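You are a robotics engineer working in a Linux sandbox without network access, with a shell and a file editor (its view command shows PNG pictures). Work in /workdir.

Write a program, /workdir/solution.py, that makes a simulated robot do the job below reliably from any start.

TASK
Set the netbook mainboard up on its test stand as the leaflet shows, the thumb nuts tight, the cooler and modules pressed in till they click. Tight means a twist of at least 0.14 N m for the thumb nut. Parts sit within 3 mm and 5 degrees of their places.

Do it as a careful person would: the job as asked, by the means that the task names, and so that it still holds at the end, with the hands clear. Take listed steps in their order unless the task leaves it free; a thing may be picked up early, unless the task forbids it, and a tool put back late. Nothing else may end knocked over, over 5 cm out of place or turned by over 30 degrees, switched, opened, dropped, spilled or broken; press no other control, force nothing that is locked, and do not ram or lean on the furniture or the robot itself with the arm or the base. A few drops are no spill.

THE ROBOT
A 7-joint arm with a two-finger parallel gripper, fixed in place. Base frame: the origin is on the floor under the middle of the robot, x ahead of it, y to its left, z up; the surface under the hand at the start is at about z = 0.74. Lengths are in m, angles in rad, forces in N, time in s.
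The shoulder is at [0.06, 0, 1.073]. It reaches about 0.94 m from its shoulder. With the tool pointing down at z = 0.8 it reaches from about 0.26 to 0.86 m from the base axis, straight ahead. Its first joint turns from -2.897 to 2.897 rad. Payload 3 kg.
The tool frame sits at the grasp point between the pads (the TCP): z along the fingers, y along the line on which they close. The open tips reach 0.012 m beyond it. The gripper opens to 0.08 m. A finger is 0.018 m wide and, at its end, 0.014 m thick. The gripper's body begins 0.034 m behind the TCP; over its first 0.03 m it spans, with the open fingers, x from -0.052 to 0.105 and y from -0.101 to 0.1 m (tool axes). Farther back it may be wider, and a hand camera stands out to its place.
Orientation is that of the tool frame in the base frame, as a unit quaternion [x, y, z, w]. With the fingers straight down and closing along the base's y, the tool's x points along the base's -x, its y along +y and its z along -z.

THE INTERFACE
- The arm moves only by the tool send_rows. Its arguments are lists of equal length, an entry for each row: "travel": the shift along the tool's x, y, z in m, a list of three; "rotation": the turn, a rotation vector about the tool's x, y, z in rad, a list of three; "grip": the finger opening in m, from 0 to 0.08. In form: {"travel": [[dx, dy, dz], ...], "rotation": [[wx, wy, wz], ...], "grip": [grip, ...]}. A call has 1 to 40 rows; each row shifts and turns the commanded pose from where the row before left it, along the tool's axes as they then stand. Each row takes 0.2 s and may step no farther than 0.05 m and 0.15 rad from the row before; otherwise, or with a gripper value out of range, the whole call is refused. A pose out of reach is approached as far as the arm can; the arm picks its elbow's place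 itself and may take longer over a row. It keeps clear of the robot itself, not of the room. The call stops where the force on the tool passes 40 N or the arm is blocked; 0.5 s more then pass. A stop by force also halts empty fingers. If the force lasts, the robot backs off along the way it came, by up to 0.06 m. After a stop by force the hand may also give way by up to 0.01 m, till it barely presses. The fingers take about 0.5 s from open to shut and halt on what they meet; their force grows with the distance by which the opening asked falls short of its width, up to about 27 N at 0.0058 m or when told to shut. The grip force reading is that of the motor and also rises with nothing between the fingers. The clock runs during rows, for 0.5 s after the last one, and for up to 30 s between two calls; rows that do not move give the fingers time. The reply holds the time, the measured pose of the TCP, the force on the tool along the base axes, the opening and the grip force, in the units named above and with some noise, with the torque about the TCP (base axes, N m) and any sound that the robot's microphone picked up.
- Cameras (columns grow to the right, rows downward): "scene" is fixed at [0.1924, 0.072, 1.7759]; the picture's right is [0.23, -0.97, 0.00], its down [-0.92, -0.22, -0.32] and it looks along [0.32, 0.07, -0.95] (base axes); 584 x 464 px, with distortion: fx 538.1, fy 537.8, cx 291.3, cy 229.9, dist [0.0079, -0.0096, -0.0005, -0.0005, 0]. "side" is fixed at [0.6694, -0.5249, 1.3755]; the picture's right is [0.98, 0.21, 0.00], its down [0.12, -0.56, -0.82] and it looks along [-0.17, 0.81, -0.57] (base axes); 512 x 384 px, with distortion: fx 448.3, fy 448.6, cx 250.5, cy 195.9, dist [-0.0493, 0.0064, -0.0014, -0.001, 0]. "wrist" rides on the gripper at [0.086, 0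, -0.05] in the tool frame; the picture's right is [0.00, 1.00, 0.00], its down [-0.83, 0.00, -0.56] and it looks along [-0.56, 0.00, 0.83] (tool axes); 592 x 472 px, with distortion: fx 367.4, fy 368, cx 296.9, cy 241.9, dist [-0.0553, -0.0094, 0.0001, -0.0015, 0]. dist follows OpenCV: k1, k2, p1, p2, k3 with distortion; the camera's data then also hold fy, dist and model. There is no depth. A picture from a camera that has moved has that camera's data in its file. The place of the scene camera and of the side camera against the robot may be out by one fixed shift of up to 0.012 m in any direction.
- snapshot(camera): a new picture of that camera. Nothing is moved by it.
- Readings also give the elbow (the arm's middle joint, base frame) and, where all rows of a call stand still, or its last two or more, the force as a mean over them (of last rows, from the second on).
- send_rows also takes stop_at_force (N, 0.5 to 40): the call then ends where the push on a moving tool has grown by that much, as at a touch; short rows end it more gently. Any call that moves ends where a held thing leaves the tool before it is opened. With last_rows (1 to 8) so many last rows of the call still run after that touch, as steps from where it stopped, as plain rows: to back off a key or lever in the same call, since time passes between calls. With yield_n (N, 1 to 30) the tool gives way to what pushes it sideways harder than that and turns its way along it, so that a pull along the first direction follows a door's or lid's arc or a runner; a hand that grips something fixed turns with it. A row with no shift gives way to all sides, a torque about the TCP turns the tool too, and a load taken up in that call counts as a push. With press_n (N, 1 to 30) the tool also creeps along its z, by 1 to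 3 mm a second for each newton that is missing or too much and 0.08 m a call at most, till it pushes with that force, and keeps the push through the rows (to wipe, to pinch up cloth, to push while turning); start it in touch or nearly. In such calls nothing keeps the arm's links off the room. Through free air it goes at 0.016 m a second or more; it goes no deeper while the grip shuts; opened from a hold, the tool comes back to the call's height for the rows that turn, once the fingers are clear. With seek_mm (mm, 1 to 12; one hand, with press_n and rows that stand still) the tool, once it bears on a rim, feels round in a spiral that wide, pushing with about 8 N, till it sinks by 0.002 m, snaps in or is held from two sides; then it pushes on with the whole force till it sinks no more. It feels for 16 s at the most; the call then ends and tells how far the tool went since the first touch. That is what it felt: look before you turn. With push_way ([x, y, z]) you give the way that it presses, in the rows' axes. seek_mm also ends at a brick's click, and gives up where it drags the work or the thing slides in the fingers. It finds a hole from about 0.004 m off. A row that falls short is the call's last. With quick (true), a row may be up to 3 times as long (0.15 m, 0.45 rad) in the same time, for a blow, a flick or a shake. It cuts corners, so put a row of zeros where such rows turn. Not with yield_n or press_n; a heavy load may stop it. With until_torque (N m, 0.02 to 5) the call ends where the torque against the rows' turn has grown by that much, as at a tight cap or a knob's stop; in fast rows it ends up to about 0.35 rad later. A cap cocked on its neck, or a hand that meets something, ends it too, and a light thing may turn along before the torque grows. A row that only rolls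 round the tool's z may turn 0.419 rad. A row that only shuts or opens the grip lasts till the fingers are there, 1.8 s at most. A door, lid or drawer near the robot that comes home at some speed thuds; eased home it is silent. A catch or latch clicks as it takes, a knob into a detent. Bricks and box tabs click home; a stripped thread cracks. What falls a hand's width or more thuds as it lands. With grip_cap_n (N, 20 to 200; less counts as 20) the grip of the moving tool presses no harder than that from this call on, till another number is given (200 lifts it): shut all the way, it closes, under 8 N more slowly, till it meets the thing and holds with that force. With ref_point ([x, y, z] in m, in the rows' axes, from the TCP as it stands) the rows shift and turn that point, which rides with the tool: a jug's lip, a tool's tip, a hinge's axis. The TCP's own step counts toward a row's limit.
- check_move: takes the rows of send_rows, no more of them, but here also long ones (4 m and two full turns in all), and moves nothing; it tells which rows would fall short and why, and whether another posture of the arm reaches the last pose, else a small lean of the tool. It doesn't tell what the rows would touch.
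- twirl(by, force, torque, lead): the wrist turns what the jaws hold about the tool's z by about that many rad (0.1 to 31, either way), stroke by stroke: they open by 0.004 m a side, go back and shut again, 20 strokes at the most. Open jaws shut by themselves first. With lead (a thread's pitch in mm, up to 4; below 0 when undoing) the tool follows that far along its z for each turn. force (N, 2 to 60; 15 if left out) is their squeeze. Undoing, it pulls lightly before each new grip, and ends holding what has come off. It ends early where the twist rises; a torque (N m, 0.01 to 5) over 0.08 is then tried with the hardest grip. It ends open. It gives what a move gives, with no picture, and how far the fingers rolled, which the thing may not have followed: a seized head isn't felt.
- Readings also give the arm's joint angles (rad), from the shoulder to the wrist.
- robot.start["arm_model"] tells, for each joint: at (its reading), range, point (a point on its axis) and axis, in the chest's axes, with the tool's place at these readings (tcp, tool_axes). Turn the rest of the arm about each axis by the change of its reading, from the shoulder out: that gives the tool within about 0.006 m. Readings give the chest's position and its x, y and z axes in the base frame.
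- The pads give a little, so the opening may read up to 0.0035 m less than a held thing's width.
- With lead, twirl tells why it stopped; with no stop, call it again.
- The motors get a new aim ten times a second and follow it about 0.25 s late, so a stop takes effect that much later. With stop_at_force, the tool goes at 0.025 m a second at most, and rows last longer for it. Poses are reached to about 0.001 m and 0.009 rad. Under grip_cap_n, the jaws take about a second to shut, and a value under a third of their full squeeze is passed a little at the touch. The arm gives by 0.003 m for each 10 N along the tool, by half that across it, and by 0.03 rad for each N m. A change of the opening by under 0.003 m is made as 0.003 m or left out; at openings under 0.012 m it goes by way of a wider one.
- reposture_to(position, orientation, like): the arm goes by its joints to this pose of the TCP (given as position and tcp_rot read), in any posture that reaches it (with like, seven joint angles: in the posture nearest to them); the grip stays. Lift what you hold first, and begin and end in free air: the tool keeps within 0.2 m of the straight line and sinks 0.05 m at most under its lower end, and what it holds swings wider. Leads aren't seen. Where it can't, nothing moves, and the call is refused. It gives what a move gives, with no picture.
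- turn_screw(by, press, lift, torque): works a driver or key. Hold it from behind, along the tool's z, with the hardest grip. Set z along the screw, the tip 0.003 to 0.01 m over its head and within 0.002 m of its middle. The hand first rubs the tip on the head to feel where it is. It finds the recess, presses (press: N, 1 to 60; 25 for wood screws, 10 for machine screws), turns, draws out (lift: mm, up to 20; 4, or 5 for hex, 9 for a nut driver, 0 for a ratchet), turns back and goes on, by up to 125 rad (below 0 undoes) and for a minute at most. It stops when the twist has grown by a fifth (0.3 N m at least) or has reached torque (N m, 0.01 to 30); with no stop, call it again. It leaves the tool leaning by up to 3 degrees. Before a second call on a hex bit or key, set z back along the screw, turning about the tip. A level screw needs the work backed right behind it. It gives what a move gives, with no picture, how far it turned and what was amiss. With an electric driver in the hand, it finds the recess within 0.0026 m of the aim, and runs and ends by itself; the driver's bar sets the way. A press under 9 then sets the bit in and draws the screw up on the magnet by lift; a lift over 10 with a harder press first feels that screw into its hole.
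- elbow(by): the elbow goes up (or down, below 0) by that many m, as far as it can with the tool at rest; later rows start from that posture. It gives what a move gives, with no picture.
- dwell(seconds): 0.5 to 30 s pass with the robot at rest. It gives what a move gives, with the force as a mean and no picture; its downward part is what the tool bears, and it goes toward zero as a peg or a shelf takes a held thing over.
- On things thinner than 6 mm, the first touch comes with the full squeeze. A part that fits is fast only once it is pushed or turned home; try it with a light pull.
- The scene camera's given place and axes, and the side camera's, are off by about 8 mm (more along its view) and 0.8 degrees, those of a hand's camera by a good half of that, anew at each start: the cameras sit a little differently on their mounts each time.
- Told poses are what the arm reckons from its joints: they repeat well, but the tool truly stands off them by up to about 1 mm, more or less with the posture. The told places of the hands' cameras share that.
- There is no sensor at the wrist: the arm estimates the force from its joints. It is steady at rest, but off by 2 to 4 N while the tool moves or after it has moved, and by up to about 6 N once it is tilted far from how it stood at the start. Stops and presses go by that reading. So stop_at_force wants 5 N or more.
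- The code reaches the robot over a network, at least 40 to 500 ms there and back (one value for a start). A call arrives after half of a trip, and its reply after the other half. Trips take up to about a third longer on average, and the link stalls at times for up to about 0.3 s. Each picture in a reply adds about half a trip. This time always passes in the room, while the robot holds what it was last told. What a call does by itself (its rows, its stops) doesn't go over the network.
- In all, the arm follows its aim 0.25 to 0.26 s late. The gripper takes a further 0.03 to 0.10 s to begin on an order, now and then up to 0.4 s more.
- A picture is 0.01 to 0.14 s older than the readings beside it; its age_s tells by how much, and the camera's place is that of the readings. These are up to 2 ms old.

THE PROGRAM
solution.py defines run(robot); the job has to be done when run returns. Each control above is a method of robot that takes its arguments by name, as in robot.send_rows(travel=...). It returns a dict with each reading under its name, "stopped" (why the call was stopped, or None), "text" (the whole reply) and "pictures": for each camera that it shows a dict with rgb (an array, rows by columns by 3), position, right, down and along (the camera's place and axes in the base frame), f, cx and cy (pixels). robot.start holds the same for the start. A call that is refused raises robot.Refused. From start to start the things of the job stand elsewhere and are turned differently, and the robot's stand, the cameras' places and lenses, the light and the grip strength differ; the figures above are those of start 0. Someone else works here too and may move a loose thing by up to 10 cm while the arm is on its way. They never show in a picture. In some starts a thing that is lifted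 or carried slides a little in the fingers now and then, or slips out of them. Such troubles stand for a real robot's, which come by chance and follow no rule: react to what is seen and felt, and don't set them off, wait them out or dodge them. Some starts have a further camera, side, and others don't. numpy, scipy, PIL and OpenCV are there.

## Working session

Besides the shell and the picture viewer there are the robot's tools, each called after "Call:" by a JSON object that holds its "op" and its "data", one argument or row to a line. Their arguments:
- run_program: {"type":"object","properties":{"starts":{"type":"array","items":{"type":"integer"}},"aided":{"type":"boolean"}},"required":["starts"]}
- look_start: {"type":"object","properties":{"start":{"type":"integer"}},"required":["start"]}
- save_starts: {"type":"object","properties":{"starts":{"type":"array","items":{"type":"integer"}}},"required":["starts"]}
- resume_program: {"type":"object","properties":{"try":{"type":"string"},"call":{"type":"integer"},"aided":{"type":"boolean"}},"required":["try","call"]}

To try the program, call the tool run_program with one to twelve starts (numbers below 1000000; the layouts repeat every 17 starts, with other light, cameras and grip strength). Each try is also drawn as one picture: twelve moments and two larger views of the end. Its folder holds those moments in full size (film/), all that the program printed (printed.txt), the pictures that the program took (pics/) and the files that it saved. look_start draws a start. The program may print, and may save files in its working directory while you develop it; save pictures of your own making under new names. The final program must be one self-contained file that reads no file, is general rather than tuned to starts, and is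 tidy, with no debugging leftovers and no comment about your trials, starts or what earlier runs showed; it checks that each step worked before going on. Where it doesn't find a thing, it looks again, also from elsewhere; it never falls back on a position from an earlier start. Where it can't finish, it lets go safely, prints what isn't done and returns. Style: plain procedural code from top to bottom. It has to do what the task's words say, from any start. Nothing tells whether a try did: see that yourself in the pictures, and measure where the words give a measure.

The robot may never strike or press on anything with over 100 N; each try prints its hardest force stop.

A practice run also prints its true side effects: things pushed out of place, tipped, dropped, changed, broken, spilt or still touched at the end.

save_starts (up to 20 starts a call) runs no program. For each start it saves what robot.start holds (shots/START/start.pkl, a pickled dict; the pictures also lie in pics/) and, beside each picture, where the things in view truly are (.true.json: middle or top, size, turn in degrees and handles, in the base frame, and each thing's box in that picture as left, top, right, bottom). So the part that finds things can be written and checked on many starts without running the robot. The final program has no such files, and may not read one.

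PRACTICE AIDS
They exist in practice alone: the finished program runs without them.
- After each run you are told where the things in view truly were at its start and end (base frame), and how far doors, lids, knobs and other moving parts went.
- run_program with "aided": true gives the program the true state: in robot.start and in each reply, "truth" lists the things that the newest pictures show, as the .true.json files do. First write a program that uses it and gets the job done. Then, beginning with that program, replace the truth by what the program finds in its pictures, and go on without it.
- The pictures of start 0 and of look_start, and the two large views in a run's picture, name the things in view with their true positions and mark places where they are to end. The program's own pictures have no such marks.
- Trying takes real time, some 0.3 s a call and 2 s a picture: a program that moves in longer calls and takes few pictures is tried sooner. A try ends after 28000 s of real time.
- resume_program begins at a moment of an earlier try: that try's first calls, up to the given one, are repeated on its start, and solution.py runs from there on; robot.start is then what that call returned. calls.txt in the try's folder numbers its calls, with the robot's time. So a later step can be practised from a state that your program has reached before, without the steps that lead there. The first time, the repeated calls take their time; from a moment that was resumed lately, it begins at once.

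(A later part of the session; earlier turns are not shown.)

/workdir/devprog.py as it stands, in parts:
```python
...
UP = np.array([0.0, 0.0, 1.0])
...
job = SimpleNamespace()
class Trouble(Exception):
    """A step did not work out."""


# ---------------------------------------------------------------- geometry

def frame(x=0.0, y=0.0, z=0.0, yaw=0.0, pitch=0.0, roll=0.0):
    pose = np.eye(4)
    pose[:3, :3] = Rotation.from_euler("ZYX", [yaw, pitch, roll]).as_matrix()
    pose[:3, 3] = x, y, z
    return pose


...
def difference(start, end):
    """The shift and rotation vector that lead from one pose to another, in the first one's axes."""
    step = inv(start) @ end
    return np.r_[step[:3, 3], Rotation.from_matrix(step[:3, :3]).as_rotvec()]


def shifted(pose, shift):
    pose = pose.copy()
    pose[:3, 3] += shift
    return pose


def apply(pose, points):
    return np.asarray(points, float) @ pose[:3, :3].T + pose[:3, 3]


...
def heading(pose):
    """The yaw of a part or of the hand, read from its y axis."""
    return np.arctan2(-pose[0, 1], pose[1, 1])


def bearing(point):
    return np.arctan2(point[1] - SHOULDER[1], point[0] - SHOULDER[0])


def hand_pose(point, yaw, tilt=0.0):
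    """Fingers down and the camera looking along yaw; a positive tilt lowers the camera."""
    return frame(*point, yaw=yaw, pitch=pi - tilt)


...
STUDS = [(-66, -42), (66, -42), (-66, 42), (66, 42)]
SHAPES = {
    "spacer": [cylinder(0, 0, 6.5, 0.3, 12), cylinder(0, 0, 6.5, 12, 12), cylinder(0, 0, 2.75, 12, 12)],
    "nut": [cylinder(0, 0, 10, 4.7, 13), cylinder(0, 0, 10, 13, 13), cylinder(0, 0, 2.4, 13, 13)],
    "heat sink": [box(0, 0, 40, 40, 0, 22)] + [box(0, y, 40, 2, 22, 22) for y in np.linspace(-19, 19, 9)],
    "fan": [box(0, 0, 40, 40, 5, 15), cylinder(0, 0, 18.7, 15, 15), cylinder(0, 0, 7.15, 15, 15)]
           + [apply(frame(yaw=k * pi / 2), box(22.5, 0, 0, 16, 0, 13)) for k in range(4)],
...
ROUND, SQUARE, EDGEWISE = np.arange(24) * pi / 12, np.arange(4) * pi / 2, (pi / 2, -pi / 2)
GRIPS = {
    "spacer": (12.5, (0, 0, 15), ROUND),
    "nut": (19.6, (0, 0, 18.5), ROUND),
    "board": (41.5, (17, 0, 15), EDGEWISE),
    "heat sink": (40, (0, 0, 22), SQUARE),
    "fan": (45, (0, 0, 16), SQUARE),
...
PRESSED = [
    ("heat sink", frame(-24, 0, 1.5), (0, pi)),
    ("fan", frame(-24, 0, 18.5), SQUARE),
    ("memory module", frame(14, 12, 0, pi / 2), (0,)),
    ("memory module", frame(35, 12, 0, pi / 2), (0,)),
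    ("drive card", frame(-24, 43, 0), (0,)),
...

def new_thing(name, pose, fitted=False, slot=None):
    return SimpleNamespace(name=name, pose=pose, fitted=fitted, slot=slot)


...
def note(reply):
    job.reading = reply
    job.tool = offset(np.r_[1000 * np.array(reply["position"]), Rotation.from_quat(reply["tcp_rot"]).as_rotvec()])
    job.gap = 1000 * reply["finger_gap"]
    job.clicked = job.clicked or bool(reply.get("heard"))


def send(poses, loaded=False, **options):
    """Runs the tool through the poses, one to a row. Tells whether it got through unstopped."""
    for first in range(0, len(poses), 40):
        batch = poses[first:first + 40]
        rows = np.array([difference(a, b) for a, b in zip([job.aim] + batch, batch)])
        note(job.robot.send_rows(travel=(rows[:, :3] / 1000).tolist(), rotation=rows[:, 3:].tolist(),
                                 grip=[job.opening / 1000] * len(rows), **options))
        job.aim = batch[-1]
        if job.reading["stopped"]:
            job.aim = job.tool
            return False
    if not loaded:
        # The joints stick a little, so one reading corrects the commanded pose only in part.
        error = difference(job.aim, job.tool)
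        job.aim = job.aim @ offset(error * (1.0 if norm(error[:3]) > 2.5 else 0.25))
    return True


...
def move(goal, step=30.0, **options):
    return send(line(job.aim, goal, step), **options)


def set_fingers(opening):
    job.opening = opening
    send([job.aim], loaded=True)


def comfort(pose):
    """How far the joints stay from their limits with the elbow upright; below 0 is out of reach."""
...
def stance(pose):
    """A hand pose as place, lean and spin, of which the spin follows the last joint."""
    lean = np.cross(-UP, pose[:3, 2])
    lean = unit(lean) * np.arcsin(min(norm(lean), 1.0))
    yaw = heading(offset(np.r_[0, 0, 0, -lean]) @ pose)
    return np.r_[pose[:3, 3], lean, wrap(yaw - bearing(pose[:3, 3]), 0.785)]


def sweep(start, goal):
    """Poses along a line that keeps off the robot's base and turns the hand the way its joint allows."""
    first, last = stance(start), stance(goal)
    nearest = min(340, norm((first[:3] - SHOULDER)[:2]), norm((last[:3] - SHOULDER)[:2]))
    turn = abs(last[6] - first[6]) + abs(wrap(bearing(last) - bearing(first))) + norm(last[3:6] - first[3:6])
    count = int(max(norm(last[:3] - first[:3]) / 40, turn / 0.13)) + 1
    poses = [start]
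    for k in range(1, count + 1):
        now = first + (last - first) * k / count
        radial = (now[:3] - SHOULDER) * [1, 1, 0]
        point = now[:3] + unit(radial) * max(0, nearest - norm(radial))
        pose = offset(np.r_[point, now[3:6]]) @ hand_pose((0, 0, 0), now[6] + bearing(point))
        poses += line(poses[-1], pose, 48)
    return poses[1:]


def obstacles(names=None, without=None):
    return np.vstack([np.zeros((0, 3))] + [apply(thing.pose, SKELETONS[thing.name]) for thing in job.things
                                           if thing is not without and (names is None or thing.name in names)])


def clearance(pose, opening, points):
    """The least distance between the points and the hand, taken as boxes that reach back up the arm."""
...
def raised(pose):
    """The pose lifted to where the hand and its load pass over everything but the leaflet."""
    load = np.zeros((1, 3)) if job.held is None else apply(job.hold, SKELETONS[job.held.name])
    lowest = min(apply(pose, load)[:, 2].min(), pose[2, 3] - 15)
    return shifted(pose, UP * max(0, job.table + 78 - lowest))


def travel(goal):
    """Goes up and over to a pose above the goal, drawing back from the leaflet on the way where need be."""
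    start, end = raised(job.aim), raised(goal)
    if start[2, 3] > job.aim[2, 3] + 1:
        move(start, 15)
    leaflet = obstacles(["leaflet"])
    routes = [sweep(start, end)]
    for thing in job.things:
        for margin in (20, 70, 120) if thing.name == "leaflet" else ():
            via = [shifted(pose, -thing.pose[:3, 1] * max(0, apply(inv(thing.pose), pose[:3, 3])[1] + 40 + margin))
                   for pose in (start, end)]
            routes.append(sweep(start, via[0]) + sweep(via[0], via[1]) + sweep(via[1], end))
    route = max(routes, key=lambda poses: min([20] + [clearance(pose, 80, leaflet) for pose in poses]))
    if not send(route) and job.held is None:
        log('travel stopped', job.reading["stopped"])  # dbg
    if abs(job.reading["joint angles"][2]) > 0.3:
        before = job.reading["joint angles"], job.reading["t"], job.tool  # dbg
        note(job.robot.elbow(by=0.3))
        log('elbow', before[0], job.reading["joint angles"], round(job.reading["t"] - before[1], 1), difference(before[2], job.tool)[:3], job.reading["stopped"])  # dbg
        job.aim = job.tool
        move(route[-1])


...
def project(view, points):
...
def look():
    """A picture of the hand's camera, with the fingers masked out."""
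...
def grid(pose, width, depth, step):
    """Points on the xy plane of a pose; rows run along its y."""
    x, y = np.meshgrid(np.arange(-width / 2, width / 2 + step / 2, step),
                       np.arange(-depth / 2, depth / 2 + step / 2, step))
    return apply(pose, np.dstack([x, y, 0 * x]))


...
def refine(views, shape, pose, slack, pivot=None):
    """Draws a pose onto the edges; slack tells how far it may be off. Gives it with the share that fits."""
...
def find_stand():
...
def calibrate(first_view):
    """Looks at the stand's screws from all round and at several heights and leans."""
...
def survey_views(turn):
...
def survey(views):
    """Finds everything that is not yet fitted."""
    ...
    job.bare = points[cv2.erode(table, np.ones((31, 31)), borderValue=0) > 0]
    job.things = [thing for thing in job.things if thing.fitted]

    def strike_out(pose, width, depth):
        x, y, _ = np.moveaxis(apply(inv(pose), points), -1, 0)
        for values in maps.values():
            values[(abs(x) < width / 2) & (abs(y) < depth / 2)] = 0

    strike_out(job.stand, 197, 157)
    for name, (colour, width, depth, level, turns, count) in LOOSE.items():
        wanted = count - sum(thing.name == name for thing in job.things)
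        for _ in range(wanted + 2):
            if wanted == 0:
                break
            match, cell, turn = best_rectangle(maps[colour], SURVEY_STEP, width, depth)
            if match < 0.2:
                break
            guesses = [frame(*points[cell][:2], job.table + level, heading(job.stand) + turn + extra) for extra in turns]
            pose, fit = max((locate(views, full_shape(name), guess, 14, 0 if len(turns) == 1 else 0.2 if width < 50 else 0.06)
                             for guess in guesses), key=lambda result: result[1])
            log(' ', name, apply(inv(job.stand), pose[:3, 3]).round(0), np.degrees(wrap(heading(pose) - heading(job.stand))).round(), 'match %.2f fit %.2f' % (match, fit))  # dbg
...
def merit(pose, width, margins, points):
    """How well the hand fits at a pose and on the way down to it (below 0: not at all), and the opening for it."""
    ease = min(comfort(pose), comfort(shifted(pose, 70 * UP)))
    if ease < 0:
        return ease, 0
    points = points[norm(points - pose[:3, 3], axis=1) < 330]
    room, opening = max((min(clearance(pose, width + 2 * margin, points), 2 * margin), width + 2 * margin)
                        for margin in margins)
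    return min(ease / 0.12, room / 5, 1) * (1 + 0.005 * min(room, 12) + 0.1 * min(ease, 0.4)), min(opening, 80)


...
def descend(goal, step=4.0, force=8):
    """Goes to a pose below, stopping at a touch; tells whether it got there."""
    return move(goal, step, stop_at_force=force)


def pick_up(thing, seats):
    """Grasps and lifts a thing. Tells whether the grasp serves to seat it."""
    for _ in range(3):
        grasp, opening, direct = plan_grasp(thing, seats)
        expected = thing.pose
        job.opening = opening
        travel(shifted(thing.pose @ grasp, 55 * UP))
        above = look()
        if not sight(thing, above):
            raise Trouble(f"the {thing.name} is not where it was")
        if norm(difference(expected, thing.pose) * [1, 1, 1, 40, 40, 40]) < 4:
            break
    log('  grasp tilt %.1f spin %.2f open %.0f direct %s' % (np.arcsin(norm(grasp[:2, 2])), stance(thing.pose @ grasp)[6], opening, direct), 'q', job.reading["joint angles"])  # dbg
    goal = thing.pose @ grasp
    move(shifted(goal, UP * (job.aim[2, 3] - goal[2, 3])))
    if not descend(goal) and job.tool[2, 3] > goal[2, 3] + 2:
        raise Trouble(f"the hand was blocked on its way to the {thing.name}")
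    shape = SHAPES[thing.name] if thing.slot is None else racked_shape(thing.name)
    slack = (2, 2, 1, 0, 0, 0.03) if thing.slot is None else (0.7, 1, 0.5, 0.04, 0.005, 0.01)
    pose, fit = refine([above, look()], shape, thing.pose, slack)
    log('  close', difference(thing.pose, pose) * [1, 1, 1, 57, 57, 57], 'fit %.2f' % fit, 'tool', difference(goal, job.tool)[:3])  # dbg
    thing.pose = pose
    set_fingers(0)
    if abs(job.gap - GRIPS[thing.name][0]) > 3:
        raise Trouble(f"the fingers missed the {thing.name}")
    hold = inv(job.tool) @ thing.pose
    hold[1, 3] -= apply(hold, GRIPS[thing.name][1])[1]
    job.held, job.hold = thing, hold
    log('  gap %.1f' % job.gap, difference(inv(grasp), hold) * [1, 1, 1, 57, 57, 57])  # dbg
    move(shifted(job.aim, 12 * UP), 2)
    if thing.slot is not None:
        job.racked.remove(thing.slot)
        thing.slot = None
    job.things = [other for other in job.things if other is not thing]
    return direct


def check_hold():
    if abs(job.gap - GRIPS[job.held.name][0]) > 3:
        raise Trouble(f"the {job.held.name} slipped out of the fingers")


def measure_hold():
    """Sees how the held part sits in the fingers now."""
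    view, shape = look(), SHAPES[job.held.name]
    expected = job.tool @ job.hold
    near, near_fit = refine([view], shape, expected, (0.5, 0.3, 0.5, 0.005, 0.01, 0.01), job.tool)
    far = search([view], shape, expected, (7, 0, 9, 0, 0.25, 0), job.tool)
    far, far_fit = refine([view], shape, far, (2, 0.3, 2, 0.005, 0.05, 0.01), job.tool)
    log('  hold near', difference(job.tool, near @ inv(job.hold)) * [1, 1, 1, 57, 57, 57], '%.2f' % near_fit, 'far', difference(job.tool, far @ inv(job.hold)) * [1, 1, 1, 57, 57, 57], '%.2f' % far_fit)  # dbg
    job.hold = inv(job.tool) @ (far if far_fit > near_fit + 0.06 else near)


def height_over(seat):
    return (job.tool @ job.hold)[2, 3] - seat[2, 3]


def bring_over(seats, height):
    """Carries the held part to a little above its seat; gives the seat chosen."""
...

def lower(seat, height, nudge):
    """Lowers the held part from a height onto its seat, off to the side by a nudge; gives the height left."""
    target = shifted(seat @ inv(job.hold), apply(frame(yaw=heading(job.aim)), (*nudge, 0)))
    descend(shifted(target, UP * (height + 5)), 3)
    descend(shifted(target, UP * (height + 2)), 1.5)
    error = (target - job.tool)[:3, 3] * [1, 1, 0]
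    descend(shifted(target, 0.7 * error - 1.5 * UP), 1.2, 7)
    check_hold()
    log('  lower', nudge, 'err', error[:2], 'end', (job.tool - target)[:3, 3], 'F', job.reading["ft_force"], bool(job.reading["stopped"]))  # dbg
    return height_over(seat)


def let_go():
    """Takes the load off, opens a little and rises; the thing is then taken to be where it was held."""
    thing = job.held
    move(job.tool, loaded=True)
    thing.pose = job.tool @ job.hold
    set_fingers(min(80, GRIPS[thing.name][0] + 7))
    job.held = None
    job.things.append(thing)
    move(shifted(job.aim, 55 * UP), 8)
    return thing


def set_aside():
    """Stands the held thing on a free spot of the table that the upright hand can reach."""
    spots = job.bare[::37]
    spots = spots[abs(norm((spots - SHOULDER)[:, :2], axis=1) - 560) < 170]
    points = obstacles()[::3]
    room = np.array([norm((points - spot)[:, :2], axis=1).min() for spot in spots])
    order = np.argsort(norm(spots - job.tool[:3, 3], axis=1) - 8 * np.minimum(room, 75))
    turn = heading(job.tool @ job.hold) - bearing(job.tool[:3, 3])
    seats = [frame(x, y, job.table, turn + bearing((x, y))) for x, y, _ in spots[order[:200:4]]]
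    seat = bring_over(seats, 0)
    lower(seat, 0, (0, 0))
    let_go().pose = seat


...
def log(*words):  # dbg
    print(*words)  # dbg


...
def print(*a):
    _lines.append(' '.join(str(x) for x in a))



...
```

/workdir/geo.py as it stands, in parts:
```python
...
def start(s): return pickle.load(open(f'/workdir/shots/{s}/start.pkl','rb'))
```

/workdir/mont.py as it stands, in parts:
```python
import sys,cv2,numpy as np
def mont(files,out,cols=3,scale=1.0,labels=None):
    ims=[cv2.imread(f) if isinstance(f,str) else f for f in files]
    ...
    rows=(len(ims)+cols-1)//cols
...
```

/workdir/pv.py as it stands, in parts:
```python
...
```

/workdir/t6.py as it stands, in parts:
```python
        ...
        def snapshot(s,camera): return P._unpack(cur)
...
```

View /workdir/tmp/a.png

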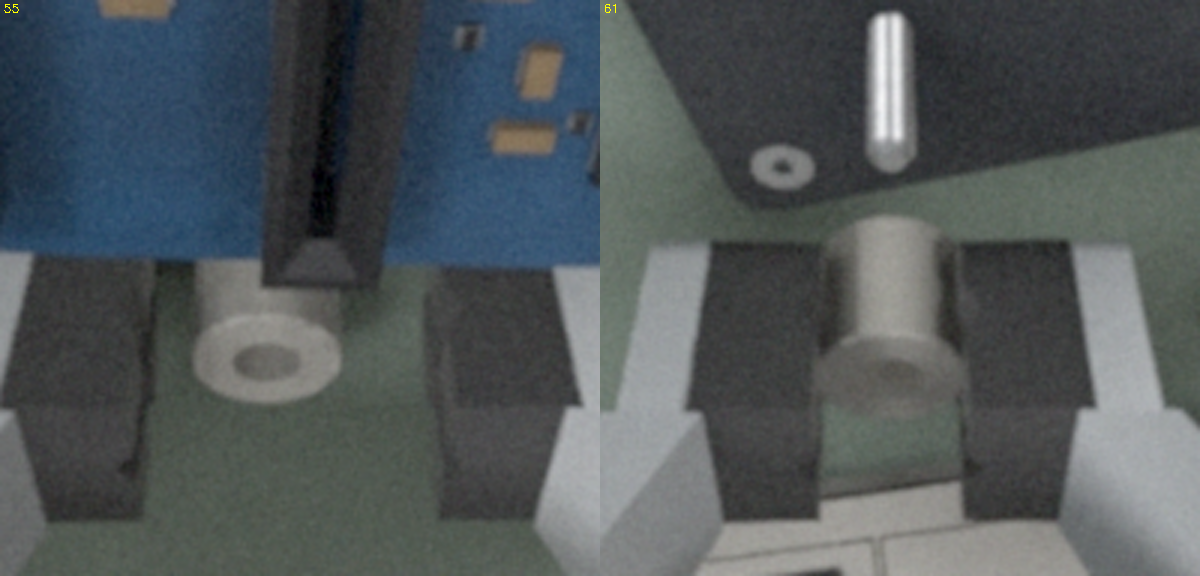

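```bash
cd /workdir && cat > solution.py <<'E'
import numpy as np
from scipy.spatial.transform import Rotation as R
def run(robot):
    out=[]
    def p(tag,r): out.append('%s t %.1f %s F %s gap %.1f %.1f %s %s'%(tag,r['t'],r['position'],r['ft_force'],r['finger_gap']*1e3,r['finger_force'],r['stopped'] or '',r.get('heard') or ''))
    def tr():
        r=robot.snapshot(camera='wrist');out.append(str([(t['centre'],t['yaw'],t['tilt']) for t in r['truth'] if 'mainboard' in t['name']]))
    M=R.from_quat(robot.start['tcp_rot']).as_matrix()
    d=M.T@np.array([.155,-.175,0])/234*4
    tr()
    for i in range(12):
        r=robot.send_rows(travel=[d.tolist()]*5,rotation=[[0,0,0]]*5,grip=[0]*5);p('go',r);tr()
        if r['stopped']: break
    open('out.txt','w').write('\n'.join(out))
E
```

```text
(no output)
```

Call:
{"op": "resume_program", "data": {
  "try": "015_start22",
  "call": 173,
  "aided": true
}}

```text
start 22: the program ran to its end; ended at 283 s after 7 calls; force stops 0; side effects: none; picture: runs/017_start22/film.png
truly, at the start (base frame, m): nylon spacer middle [0.335, 0.223, 0.746], turned 83.0 degrees; nylon spacer middle [0.474, 0.415, 0.746], turned 156.0 degrees; nylon spacer middle [0.304, 0.394, 0.746], turned -129.0 degrees; nylon spacer middle [0.363, 0.263, 0.746], turned -49.0 degrees; netbook mainboard middle [0.407, 0.484, 0.769], turned -45.0 degrees; thumb nut middle [0.411, 0.316, 0.746], turned 21.0 degrees; thumb nut middle [0.552, 0.048, 0.746], turned -41.0 degrees; thumb nut middle [0.643, -0.033, 0.746], turned 121.0 degrees; thumb nut middle [0.573, -0.017, 0.746], turned 90.0 degrees; copper heat sink middle [0.829, 0.147, 0.751], turned 5.0 degrees; clip-on fan middle [0.732, 0.018, 0.747], turned 122.0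 degrees; memory module middle [0.763, 0.224, 0.759], turned -135.0 degrees; memory module middle [0.738, 0.199, 0.759], turned -135.0 degrees; drive card middle [0.693, 0.191, 0.765], turned -46.0 degrees; radio card middle [0.73, 0.154, 0.759], turned -45.0 degrees; fault code display middle [0.667, 0.166, 0.761], turned -45.0 degrees
truly, at the end (base frame, m): nylon spacer middle [0.58, 0.231, 0.754], turned 32.0 degrees; nylon spacer middle [0.638, 0.291, 0.754], turned -160.0 degrees; nylon spacer middle [0.486, 0.325, 0.754], turned -142.0 degrees; nylon spacer middle [0.546, 0.385, 0.754], turned -61.0 degrees; netbook mainboard middle [0.425, 0.463, 0.766], turned -44.0 degrees; thumb nut middle [0.411, 0.316, 0.746], turned 21.0 degrees; thumb nut middle [0.552, 0.048, 0.746], turned -41.0 degrees; thumb nut middle [0.643, -0.033, 0.746], turned 121.0 degrees; thumb nut middle [0.573, -0.017, 0.746], turned 90.0 degrees; copper heat sink middle [0.829, 0.147, 0.751], turned 5.0 degrees; clip-on fan middle [0.732, 0.018, 0.747], turned 122.0 degrees; memory module middle [0.763, 0.224, 0.759], turned -135.0 degrees; memory module middle [0.738, 0.199, 0.759], turned -135.0 degrees; drive card middle [0.693, 0.191, 0.765], turned -46.0 degrees; radio card middle [0.73, 0.154, 0.759], turned -45.0 degrees; fault code display middle [0.667, 0.166, 0.761], turned -45.0 degrees
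```

```bash
cd /workdir && cat runs/017_start22/out.txt
```

```text
[([0.407, 0.484, 0.826], -45.0, 0)]
go t 278.8 [0.4336, 0.4572, 0.8359] F [-0.7, 1.2, -0.5] gap 41.0 33.1  
[([0.421, 0.469, 0.825], -45.0, 0)]
go t 280.8 [0.4463, 0.4417, 0.8363] F [1.0, 0.9, -0.7] gap 41.0 33.1  
[([0.434, 0.455, 0.826], -45.0, 0)]
go t 282.2 [0.4544, 0.4329, 0.8359] F [-0.2, -0.1, 0.5] gap 0.0 25.9 stopped in row 4: the held thing left the tool; the commanded pose is now the measured one 
[([0.425, 0.463, 0.766], -44.0, 10)]
```

```bash
cd /workdir
cat > solution.py <<'E'
import numpy as np
from scipy.spatial.transform import Rotation as R
def run(robot):
    out=[]
    def p(tag,r):
        out.append('%s t %.1f %s F %s gap %.1f %.1f %s %s %s'%(tag,r['t'],r['position'],r['ft_force'],r['finger_gap']*1e3,r['finger_force'],r['stopped'] or '',r.get('heard') or '',{k:v for k,v in r.items() if k not in robot.start and k not in('truth','heard','stopped','mean force')}));return r
    def go(d,n,**k): return robot.send_rows(travel=[(np.array(d)/n/1e3).tolist()]*n,rotation=[[0,0,0]]*n,grip=[0]*n,**k)
    def tr():
        r=robot.snapshot(camera='wrist');out.append(str([(t['centre'],t['yaw'],t['tilt']) for t in r['truth'] if 'spacer' in t['name'] and t['centre'][2]>.75]))
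    r=p('start',go([0,0,0],1));home=np.array(r['position']);M=R.from_quat(r['tcp_rot']).as_matrix();tr()
    for off in ([0,0],[1.5,0],[3,0],[0,-3],[-4,2]):
        r=p('off%s'%off,go(off+[0],2))
        r=p(' down',go([0,0,17],14,stop_at_force=7))
        if r['stopped']:
            r=p(' seek',go([0,0,0],2,press_n=8,seek_mm=6))
        tr()
        r=p(' up',go([0,0,(r['position'][2]-home[2])*1e3],8))
        r=go(M.T@(home-r['position'])*1e3,2)
    open('out.txt','w').write('\n'.join(out))
E
```

```text
(no output)
```

Call:
{"op": "resume_program", "data": {
  "try": "015_start20",
  "call": 60,
  "aided": true
}}

```text
start 20: the program ran to its end; ended at 156 s after 31 calls; force stops 0; side effects: mb spacer2 is still touched; picture: runs/018_start20/film.png
truly, at the start (base frame, m): nylon spacer middle [0.305, 0.314, 0.746], turned -171.0 degrees; nylon spacer middle [0.251, 0.414, 0.746], turned -2.0 degrees; nylon spacer middle [0.431, 0.51, 0.746], turned 86.0 degrees; nylon spacer middle [0.203, 0.403, 0.746], turned -113.0 degrees; netbook mainboard middle [0.363, 0.459, 0.769], turned -42.0 degrees; thumb nut middle [0.62, 0.407, 0.746], turned 77.0 degrees; thumb nut middle [0.571, 0.105, 0.746], turned -137.0 degrees; thumb nut middle [0.629, 0.021, 0.746], turned 4.0 degrees; thumb nut middle [0.366, 0.216, 0.746], turned 28.0 degrees; copper heat sink middle [0.396, 0.307, 0.751], turned 102.0 degrees; clip-on fan middle [0.738, 0.06, 0.747], turned -6.0 degrees; memory module middle [0.761, 0.242, 0.759], turned -154.0 degrees; memory module middle [0.729, 0.226, 0.759], turned -154.0 degrees; drive card middle [0.684, 0.234, 0.765], turned -64.0 degrees; radio card middle [0.707, 0.187, 0.759], turned -64.0 degrees;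 fault code display middle [0.652, 0.218, 0.761], turned -64.0 degrees
truly, at the end (base frame, m): nylon spacer middle [0.305, 0.314, 0.746], turned -171.0 degrees; nylon spacer middle [0.251, 0.414, 0.746], turned -2.0 degrees; nylon spacer middle [0.602, 0.325, 0.788], turned 65.0 degrees; nylon spacer middle [0.203, 0.403, 0.746], turned -113.0 degrees; netbook mainboard middle [0.363, 0.459, 0.769], turned -42.0 degrees; thumb nut middle [0.62, 0.407, 0.746], turned 77.0 degrees; thumb nut middle [0.571, 0.105, 0.746], turned -137.0 degrees; thumb nut middle [0.629, 0.021, 0.746], turned 4.0 degrees; thumb nut middle [0.366, 0.216, 0.746], turned 28.0 degrees; copper heat sink middle [0.396, 0.307, 0.751], turned 102.0 degrees; clip-on fan middle [0.738, 0.06, 0.747], turned -6.0 degrees; memory module middle [0.761, 0.242, 0.759], turned -154.0 degrees; memory module middle [0.729, 0.226, 0.759], turned -154.0 degrees; drive card middle [0.684, 0.234, 0.765], turned -64.0 degrees; radio card middle [0.707, 0.187, 0.759], turned -64.0 degrees; fault code display middle [0.652, 0.218, 0.761], turned -64.0 degrees
```

```bash
cd /workdir && cat runs/018_start20/out.txt | cut -c1-330
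```

```text
start t 92.7 [0.6024, 0.3247, 0.7948] F [1.5, -0.7, 2.0] gap 11.8 30.7   {}
[([0.602, 0.325, 0.787], 65.0, 0)]
off[0, 0] t 94.0 [0.6024, 0.3247, 0.7948] F [1.5, -0.7, 2.1] gap 11.8 31.1   {}
 down t 97.4 [0.6024, 0.3252, 0.7783] F [1.1, -0.4, 2.6] gap 11.8 31.0   {}
[([0.602, 0.326, 0.771], 65.0, 0)]
 up t 100.0 [0.6023, 0.3244, 0.7945] F [0.8, -0.4, -1.7] gap 11.8 31.0   {}
off[1.5, 0] t 102.1 [0.6011, 0.324, 0.7946] F [1.5, -0.3, -1.8] gap 11.8 30.7   {}
 down t 105.5 [0.6009, 0.3244, 0.7818] F [2.1, -0.4, 1.4] gap 11.8 31.1 stopped in row 14: the force on the tool changed by as much as was asked; the commanded pose now lies on the row's line, as far along as the tool got  {'stopped in row 14': "the force on the tool changed by as much as was asked; the commanded pose now lies o
 seek t 109.3 [0.603, 0.3257, 0.7614] F [2.0, -1.8, 1.6] gap 11.8 31.0 stopped in row 2: it sank and bears again, or is held from two sides; the commanded pose is now the measured one  {'the tool went since the first touch': [0.0015, 0.0011, -0.0203], 'stopped in row 2': 'it sank and bears again, or is held from two sides; the c
[([0.603, 0.326, 0.754], 65.0, 0)]
 up t 111.7 [0.6031, 0.3254, 0.7949] F [2.8, 1.1, -2.9] gap 11.8 31.1   {}
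off[3, 0] t 113.8 [0.6001, 0.3237, 0.7947] F [3.4, 1.0, -1.2] gap 11.8 31.2   {}
 down t 117.2 [0.5998, 0.3238, 0.7816] F [1.9, 0.9, 2.1] gap 11.8 30.4 stopped in row 14: the force on the tool changed by as much as was asked; the commanded pose now lies on the row's line, as far along as the tool got  {'stopped in row 14': "the force on the tool changed by as much as was asked; the commanded pose now lies on
 seek t 123.7 [0.6035, 0.3258, 0.7613] F [-0.7, 0.4, 1.9] gap 11.8 30.7 stopped in row 2: it sank and bears again, or is held from two sides; the commanded pose is now the measured one  {'the tool went since the first touch': [0.0031, 0.0017, -0.0204], 'stopped in row 2': 'it sank and bears again, or is held from two sides; the 
[([0.604, 0.326, 0.754], 65.0, 0)]
 up t 126.1 [0.6029, 0.3262, 0.7942] F [2.4, -0.5, -1.5] gap 11.8 31.1   {}
off[0, -3] t 128.3 [0.6039, 0.3218, 0.7951] F [0.4, 0.0, 0.7] gap 11.8 31.4   {}
 down t 131.9 [0.6048, 0.3215, 0.7815] F [0.2, -0.4, 2.5] gap 11.8 30.8 stopped in row 14: the force on the tool changed by as much as was asked; the commanded pose now lies on the row's line, as far along as the tool got  {'stopped in row 14': "the force on the tool changed by as much as was asked; the commanded pose now lies o
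 seek t 137.7 [0.603, 0.3257, 0.761] F [-1.5, -1.3, 2.8] gap 11.8 31.1 stopped in row 2: it sank and bears again, or is held from two sides; the commanded pose is now the measured one  {'the tool went since the first touch': [-0.0019, 0.0041, -0.0204], 'stopped in row 2': 'it sank and bears again, or is held from two sides; the 
[([0.603, 0.327, 0.754], 65.0, 0)]
 up t 140.2 [0.6029, 0.3258, 0.7944] F [0.7, 0.7, -0.9] gap 11.8 30.9   {}
off[-4, 2] t 142.2 [0.6049, 0.3278, 0.7949] F [0.2, 0.1, -0.7] gap 11.8 31.0   {}
 down t 145.8 [0.6057, 0.3281, 0.7813] F [0.6, 0.0, 2.9] gap 11.8 31.1 stopped in row 14: the force on the tool changed by as much as was asked; the commanded pose now lies on the row's line, as far along as the tool got  {'stopped in row 14': "the force on the tool changed by as much as was asked; the commanded pose now lies on
 seek t 152.7 [0.6103, 0.3315, 0.7611] F [-2.7, -1.1, 1.8] gap 11.8 31.1 stopped in row 2: it sank and bears again, or is held from two sides; the commanded pose is now the measured one  {'the tool went since the first touch': [0.0041, 0.0029, -0.0204], 'stopped in row 2': 'it sank and bears again, or is held from two sides; the
[([0.61, 0.332, 0.754], 65.0, 0)]
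 up t 155.1 [0.6104, 0.3312, 0.7944] F [-1.1, 1.2, -1.8] gap 11.8 30.5   {}
```

```bash
cd /workdir
python3 - <<'E'
import re
def sub(p,a,b):
    s=open(p).read();assert s.count(a)==1,(p,a,s.count(a));open(p,'w').write(s.replace(a,b))
sub('src/a_base.py','''    """A step did not work out."""
''','''    """A step did not work out."""


class Slipped(Trouble):
    """The held part has left the fingers."""
''')
sub('src/b_arm.py','''        job.aim = batch[-1]
        if job.reading["stopped"]:
            job.aim = job.tool
            return False
''','''        job.aim = job.tool if job.reading["stopped"] else batch[-1]
        if job.held is not None and job.gap < GRIPS[job.held.name][0] - 3:
            raise Slipped(f"the {job.held.name} slipped out of the fingers")
        if job.reading["stopped"]:
            return False
''')
sub('src/b_arm.py','''    count = int(max(norm(last[:3] - first[:3]) / 40, turn / 0.13)) + 1
''','''    count = int(max(norm(last[:3] - first[:3]) / (40 if job.held is None else 22), turn / 0.13)) + 1
''')
sub('src/b_arm.py','''    return shifted(pose, UP * max(0, job.table + 78 - lowest))
''','''    top = obstacles(set(SHAPES) - {"leaflet"})[:, 2].max(initial=job.table + 50)
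    return shifted(pose, UP * max(0, top + 10 - lowest))
''')
sub('src/b_arm.py','''    if not send(route) and job.held is None:
        log('travel stopped', job.reading["stopped"])  # dbg
    if abs(job.reading["joint angles"][2]) > 0.3:
        before = job.reading["joint angles"], job.reading["t"], job.tool  # dbg
        note(job.robot.elbow(by=0.3))
        log('elbow', before[0], job.reading["joint angles"], round(job.reading["t"] - before[1], 1), difference(before[2], job.tool)[:3], job.reading["stopped"])  # dbg
''','''    if not send(route):
        log('travel stopped', job.reading["stopped"])  # dbg
        raise Trouble("the arm was stopped on its way")
    joints = job.reading["joint angles"]
    if abs(joints[2] * np.sin(joints[1])) > 0.15:
        note(job.robot.elbow(by=0.3))
''')
sub('src/f_handle.py','''        travel(shifted(thing.pose @ grasp, 55 * UP))
''','''        travel(thing.pose @ grasp @ frame(z=-55))
''')
sub('src/f_handle.py','''    ease = min(comfort(pose), comfort(shifted(pose, 70 * UP)))
''','''    ease = min(comfort(pose), comfort(shifted(pose, 60 * UP)))
''')
sub('src/f_handle.py','''    move(shifted(goal, UP * (job.aim[2, 3] - goal[2, 3])))
''','''    move(goal @ frame(z=-45), 10)
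''')
sub('src/f_handle.py','''    move(shifted(job.aim, 12 * UP), 2)
    if thing.slot is not None:
        job.racked.remove(thing.slot)
        thing.slot = None
    job.things = [other for other in job.things if other is not thing]
    return direct


def check_hold():
    if abs(job.gap - GRIPS[job.held.name][0]) > 3:
        raise Trouble(f"the {job.held.name} slipped out of the fingers")
''','''    job.things.remove(thing)
    if thing.slot is not None:
        job.racked.remove(thing.slot)
        thing.slot = None
    if thing.name == "board" and not any(other.name == "rest" for other in job.things):
        job.things.append(new_thing("rest", thing.pose, fitted=True))
    move(shifted(job.aim, 12 * UP), 2)
    return direct
''')
sub('src/f_handle.py','far if far_fit > near_fit + 0.06 else near','far if far_fit > max(near_fit + 0.08, 0.36) else near')
s=open('src/f_handle.py').read()
s=s.replace("    check_hold()\n","")
a=s.index("def lower(");b=s.index("def let_go")
s=s[:a]+'''def lower(seat, height):
    """Lowers the held part from a height onto its seat, till it touches; gives the height left."""
    target = seat @ inv(job.hold)
    descend(shifted(target, UP * (height + 5)), 3)
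    descend(shifted(target, UP * (height + 2)), 1.5)
    error = (target - job.tool)[:3, 3] * [1, 1, 0]
    descend(shifted(target, 0.7 * error - 1.5 * UP), 1.2, 7)
    log('  lower err', error[:2], 'end', (job.tool - target)[:3, 3], 'F', job.reading["ft_force"], bool(job.reading["stopped"]))  # dbg
    return height_over(seat)


def feel_in(seat):
    """Rubs the held part round on the rim that it bears on, till it sinks in. Tells whether it did so at the seat."""
    send([job.aim] * 2, loaded=True, press_n=8, seek_mm=5, push_way=(-job.tool[2, :3]).tolist())
    job.aim = job.tool
    off = (job.tool @ job.hold - seat)[:3, 3]
    log('  seek', off, job.reading["stopped"], job.reading["ft_force"])  # dbg
    return "sank" in (job.reading["stopped"] or "") and norm(off[:2]) < 5.5


'''+s[b:]
s=s.replace('''    set_fingers(min(80, GRIPS[thing.name][0] + 7))
    job.held = None
    job.things.append(thing)
''','''    job.held = None
    job.things.append(thing)
    set_fingers(min(80, GRIPS[thing.name][0] + 7))
''').replace("lower(seat, 0, (0, 0))","lower(seat, 0)")
open('src/f_handle.py','w').write(s)
sub('src/a_shapes.py','''def new_thing(name, pose, fitted=False, slot=None):
    return SimpleNamespace(name=name, pose=pose, fitted=fitted, slot=slot)
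''','''def new_thing(name, pose, fitted=False, slot=None):
    return SimpleNamespace(key=object(), name=name, pose=pose, fitted=fitted, slot=slot)
''')
sub('src/e_survey.py','''    strike_out(job.stand, 197, 157)
''','''    strike_out(job.stand, 197, 157)
    for thing in job.things:
        if thing.name == "rest":
            strike_out(thing.pose, 110, 70)
''')
E
cat > src/f_lost.py <<'E'
# ---------------------------------------------------------------- finding a part that has slipped out

DIRECTIONS = np.array([[np.cos(a), np.sin(a)] for a in np.arange(24) * pi / 12])


def views_around(point, distance):
    """Pictures of a spot from as many sides as the arm allows."""
    leaflet, views = obstacles(["leaflet"]), []
    for spin in (-1.5, 0.0, 1.5, 3.0):
        poses = [hand_pose(point, bearing(point) + spin + extra, tilt) @ frame(0.56 * distance - 86, 0, 50 - 0.83 * distance)
                 for tilt in (-0.2, 0, 0.2) for extra in (0, -0.3, 0.3)]
        poses = [pose for pose in map(raised, poses) if comfort(pose) > 0.05 and clearance(pose, 80, leaflet) > 20]
        if poses:
            travel(poses[0])
            views.append(look())
    return views


def find_fallen(thing):
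    spot = np.r_[thing.pose[:2, 3], job.table + 15]
    set_fingers(80)
    views = views_around(spot, 330)
    extents = []
    for view in views:
        colour = np.log(cv2.blur(view.image, (3, 3)) + 6)
        green = np.minimum(colour[..., 1] - colour[..., 0], colour[..., 1] - colour[..., 2])
        colour -= np.median(colour[green > np.percentile(green, 80)], axis=0)
        mask = ((colour[..., 2] - colour[..., 0] > 0.45) * view.free).astype(np.uint8)
        labels = cv2.connectedComponents(cv2.morphologyEx(mask, cv2.MORPH_OPEN, np.ones((3, 3))))[1]
        near = cv2.remap(labels.astype(np.float32), project(view, grid(frame(*spot), 120, 120, 4)).astype(np.float32), None, cv2.INTER_NEAREST)
        label = np.bincount(near.astype(int).ravel(), minlength=2)[1:].argmax() + 1
        extents.append((np.argwhere(labels == label)[:, ::-1] @ DIRECTIONS.T).max(0, initial=-999))
    corners = SHAPES[thing.name][0]

    def errors(values):
        points = apply(frame(*values), corners)
        return np.concatenate([(project(view, points) @ DIRECTIONS.T).max(0) - extent for view, extent in zip(views, extents)])

    values = np.r_[spot, heading(thing.pose), 0, 0]
    for spread in (20, 1.5):
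        values = least_squares(errors, values, x_scale=[1, 1, 1, 0.02, 0.02, 0.02], loss="cauchy", f_scale=spread).x
    pose, fit = refine(views, SHAPES[thing.name], frame(*values), (2, 2, 2, 0.03, 0.03, 0.03))
    log('  fallen', values * [1, 1, 1, 57, 57, 57], np.median(abs(errors(values))).round(1), difference(frame(*values), pose) * [1, 1, 1, 57, 57, 57], 'fit %.2f' % fit, len(views))  # dbg
    if fit > 0.25:
        thing.pose = pose
        job.things.append(thing)
    return fit > 0.25


E
cat > src/g_steps.py <<'E'
# ---------------------------------------------------------------- the steps of the leaflet

def is_seated(thing, seat):
    pose, fit = refine([look()], SHAPES[thing.name], seat, (1.5, 1.5, 0.7, 0.01, 0.01, 0.01))
    log('  seated', difference(seat, pose) * [1, 1, 1, 57, 57, 57], 'fit %.2f' % fit)  # dbg
    thing.pose = pose
    return fit > 0.2 and norm(difference(seat, pose)[:3]) < 2.5


def slide_on(seats, stud_height):
    """Lets a spacer or the board down over the studs."""
    seat = bring_over(seats, stud_height)
    if lower(seat, stud_height) > 2 and not (feel_in(seat) and height_over(seat) < 5):
        return False
    return is_seated(let_go(), seat)


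def mean_twist(opening):
    """The mean twist on the wrist while the fingers roll on with this opening."""
    start, way = job.aim, 1 if stance(job.aim)[6] < -0.8 else 0
    move(start @ frame(yaw=0.0 if way else 0.0))
    set_fingers(opening)
    twists = []
    for k in range(1, 15):
        send([start @ frame(yaw=0.11 * k)], loaded=True)
        twists.append(job.reading["ft_torque"][2])
    set_fingers(27)
    move(start)
    log('    twists', ' '.join('%.2f' % t for t in twists))  # dbg
    return np.mean(twists)


def screw_on(seats):
    """Sets a nut on its stud, runs it down and turns it tight."""
    seat = bring_over(seats, 6.5)
    if lower(seat, 6.5) > 5.2 and not feel_in(seat):
        return False
    nut, job.held = job.held, None
    job.things.append(nut)
    rolled = 0
    for _ in range(6):
        note(job.robot.twirl(by=max(42 - rolled, 8), force=15, torque=0.18, lead=0.8))
        job.aim, job.opening = job.tool, job.gap
        rolled += job.reading["fingers rolled"]
        log('  twirl', (job.tool - seat)[:3, 3], round(rolled, 1), job.gap, job.reading["stopped"], job.reading.get("heard"))  # dbg
        if not job.reading["stopped"] and rolled < 40:
            continue
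        over = job.tool[:3, 3]
        job.opening = 27
        move(hand_pose((over[0], over[1], seat[2, 3] + 17.5), bearing(over) + 0.8))
        twist = mean_twist(0) - mean_twist(27)
        log('  twist %.2f' % twist)  # dbg
        if twist >= 0.14:
            break
    move(shifted(job.aim, 55 * UP), 8)
    return is_seated(nut, seat) and twist >= 0.14


def push(seat):
    """Pushes the held part down, harder and harder, till it clicks."""
    rest = job.reading["ft_force"][2]
    while not job.clicked and job.reading["ft_force"][2] - rest < 29 and height_over(seat) > -6:
        if not move(shifted(job.aim, -1.2 * UP), loaded=True):
            break
    log('  press', (job.tool @ job.hold - seat)[:3, 3], job.reading["ft_force"], job.clicked)  # dbg
    return job.clicked


def press_home(seats):
    """Pushes a part into its socket till it clicks."""
    seat = bring_over(seats, 11)
    for attempt in range(3):
        job.clicked = False
        if lower(seat, 11) > 5.2 or attempt:
            feel_in(seat)
        if push(seat):
            is_seated(let_go(), seat)
            return True
        move(shifted(job.tool, 12 * UP), 4)
        measure_hold()
    return False


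def fit_part(name, seats, finish):
    """Fetches a part and finishes it on its seat, looking for it anew whenever something goes wrong."""
    for attempt in range(3):
        try:
            loose = [thing for thing in job.things if thing.name == name and not thing.fitted]
            if not loose:
                raise Trouble(f"no {name} was found")
            thing = min(loose, key=lambda thing: thing.slot[2] if thing.slot else norm(thing.pose[:2, 3] - seats[0][:2, 3]))
            log(name, 't %.0f' % job.reading["t"], 'call', len(job.robot.log))  # dbg
            while not pick_up(thing, seats):
                set_aside()
            if finish(seats):
                thing.fitted = True
                return thing
            raise Trouble(f"the {name} did not go home")
        except Trouble as trouble:
            print(trouble, len(job.robot.log))
            if isinstance(trouble, Slipped):
                thing.pose, job.held = job.tool @ job.hold, None
                if name == "board" and find_fallen(thing):
                    continue
                views_around(np.r_[thing.pose[:2, 3], job.table + 15], 220)
                return thing
            if job.held is not None:
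                raise
            set_fingers(80 if job.gap > 70 else job.gap + 6)
            move(raised(job.aim), 10)
            survey(survey_views(attempt * 1.3))
    raise Trouble(f"the {name} is not fitted")


def assemble():
    calibrate(find_stand())
    survey(survey_views(0))
    for x, y in STUDS[::-1]:
        fit_part("spacer", [job.stand @ frame(x, y + 5, 0, yaw) for yaw in ROUND], lambda seats: slide_on(seats, 20.4))
    board = fit_part("board", [job.stand @ frame(0, 5, 14)], lambda seats: slide_on(seats, 8.4))
    for x, y in STUDS[::-1]:
        fit_part("nut", [job.stand @ frame(x, y + 5, 14, yaw) for yaw in ROUND], screw_on)
    views = []
    for turn in (0.5 * pi, pi):
        travel(hand_pose(board.pose[:3, 3] + 90 * UP, heading(board.pose) + turn))
        views.append(look())
    board.pose, fit = refine(views, SHAPES["board"], job.stand @ frame(0, 5, 14), (1, 1, 0.3, 0, 0, 0.01))
    log('board', difference(job.stand @ frame(0, 5, 14), board.pose) * [1, 1, 1, 57, 57, 57], fit)  # dbg
    for name, place, turns in PRESSED:
        fit_part(name, [board.pose @ place @ frame(yaw=turn) for turn in turns], press_home)


E
python3 - <<'E'
p='/workdir/src/g_steps.py';s=open(p).read()
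s=s.replace('''    start, way = job.aim, 1 if stance(job.aim)[6] < -0.8 else 0
    move(start @ frame(yaw=0.0 if way else 0.0))
''','''    start = job.aim
''').replace('''        move(hand_pose((over[0], over[1], seat[2, 3] + 17.5), bearing(over) + 0.8))
''','''        send(sweep(job.aim, hand_pose((over[0], over[1], seat[2, 3] + 17.5), bearing(over) + 0.8)))
''')
open(p,'w').write(s)
E
./build; python3 -c "
import devprog as P
a=P.new_thing('nut',P.frame());b=P.new_thing('nut',P.frame());l=[a,b];l.remove(b);print(len(l),P.stance(P.hand_pose((500,200,800),P.bearing((500,200))+.8)@P.frame(yaw=.5)))"
```

```text
1 [500.  200.  800.    0.   -0.    0.    0.3]
```

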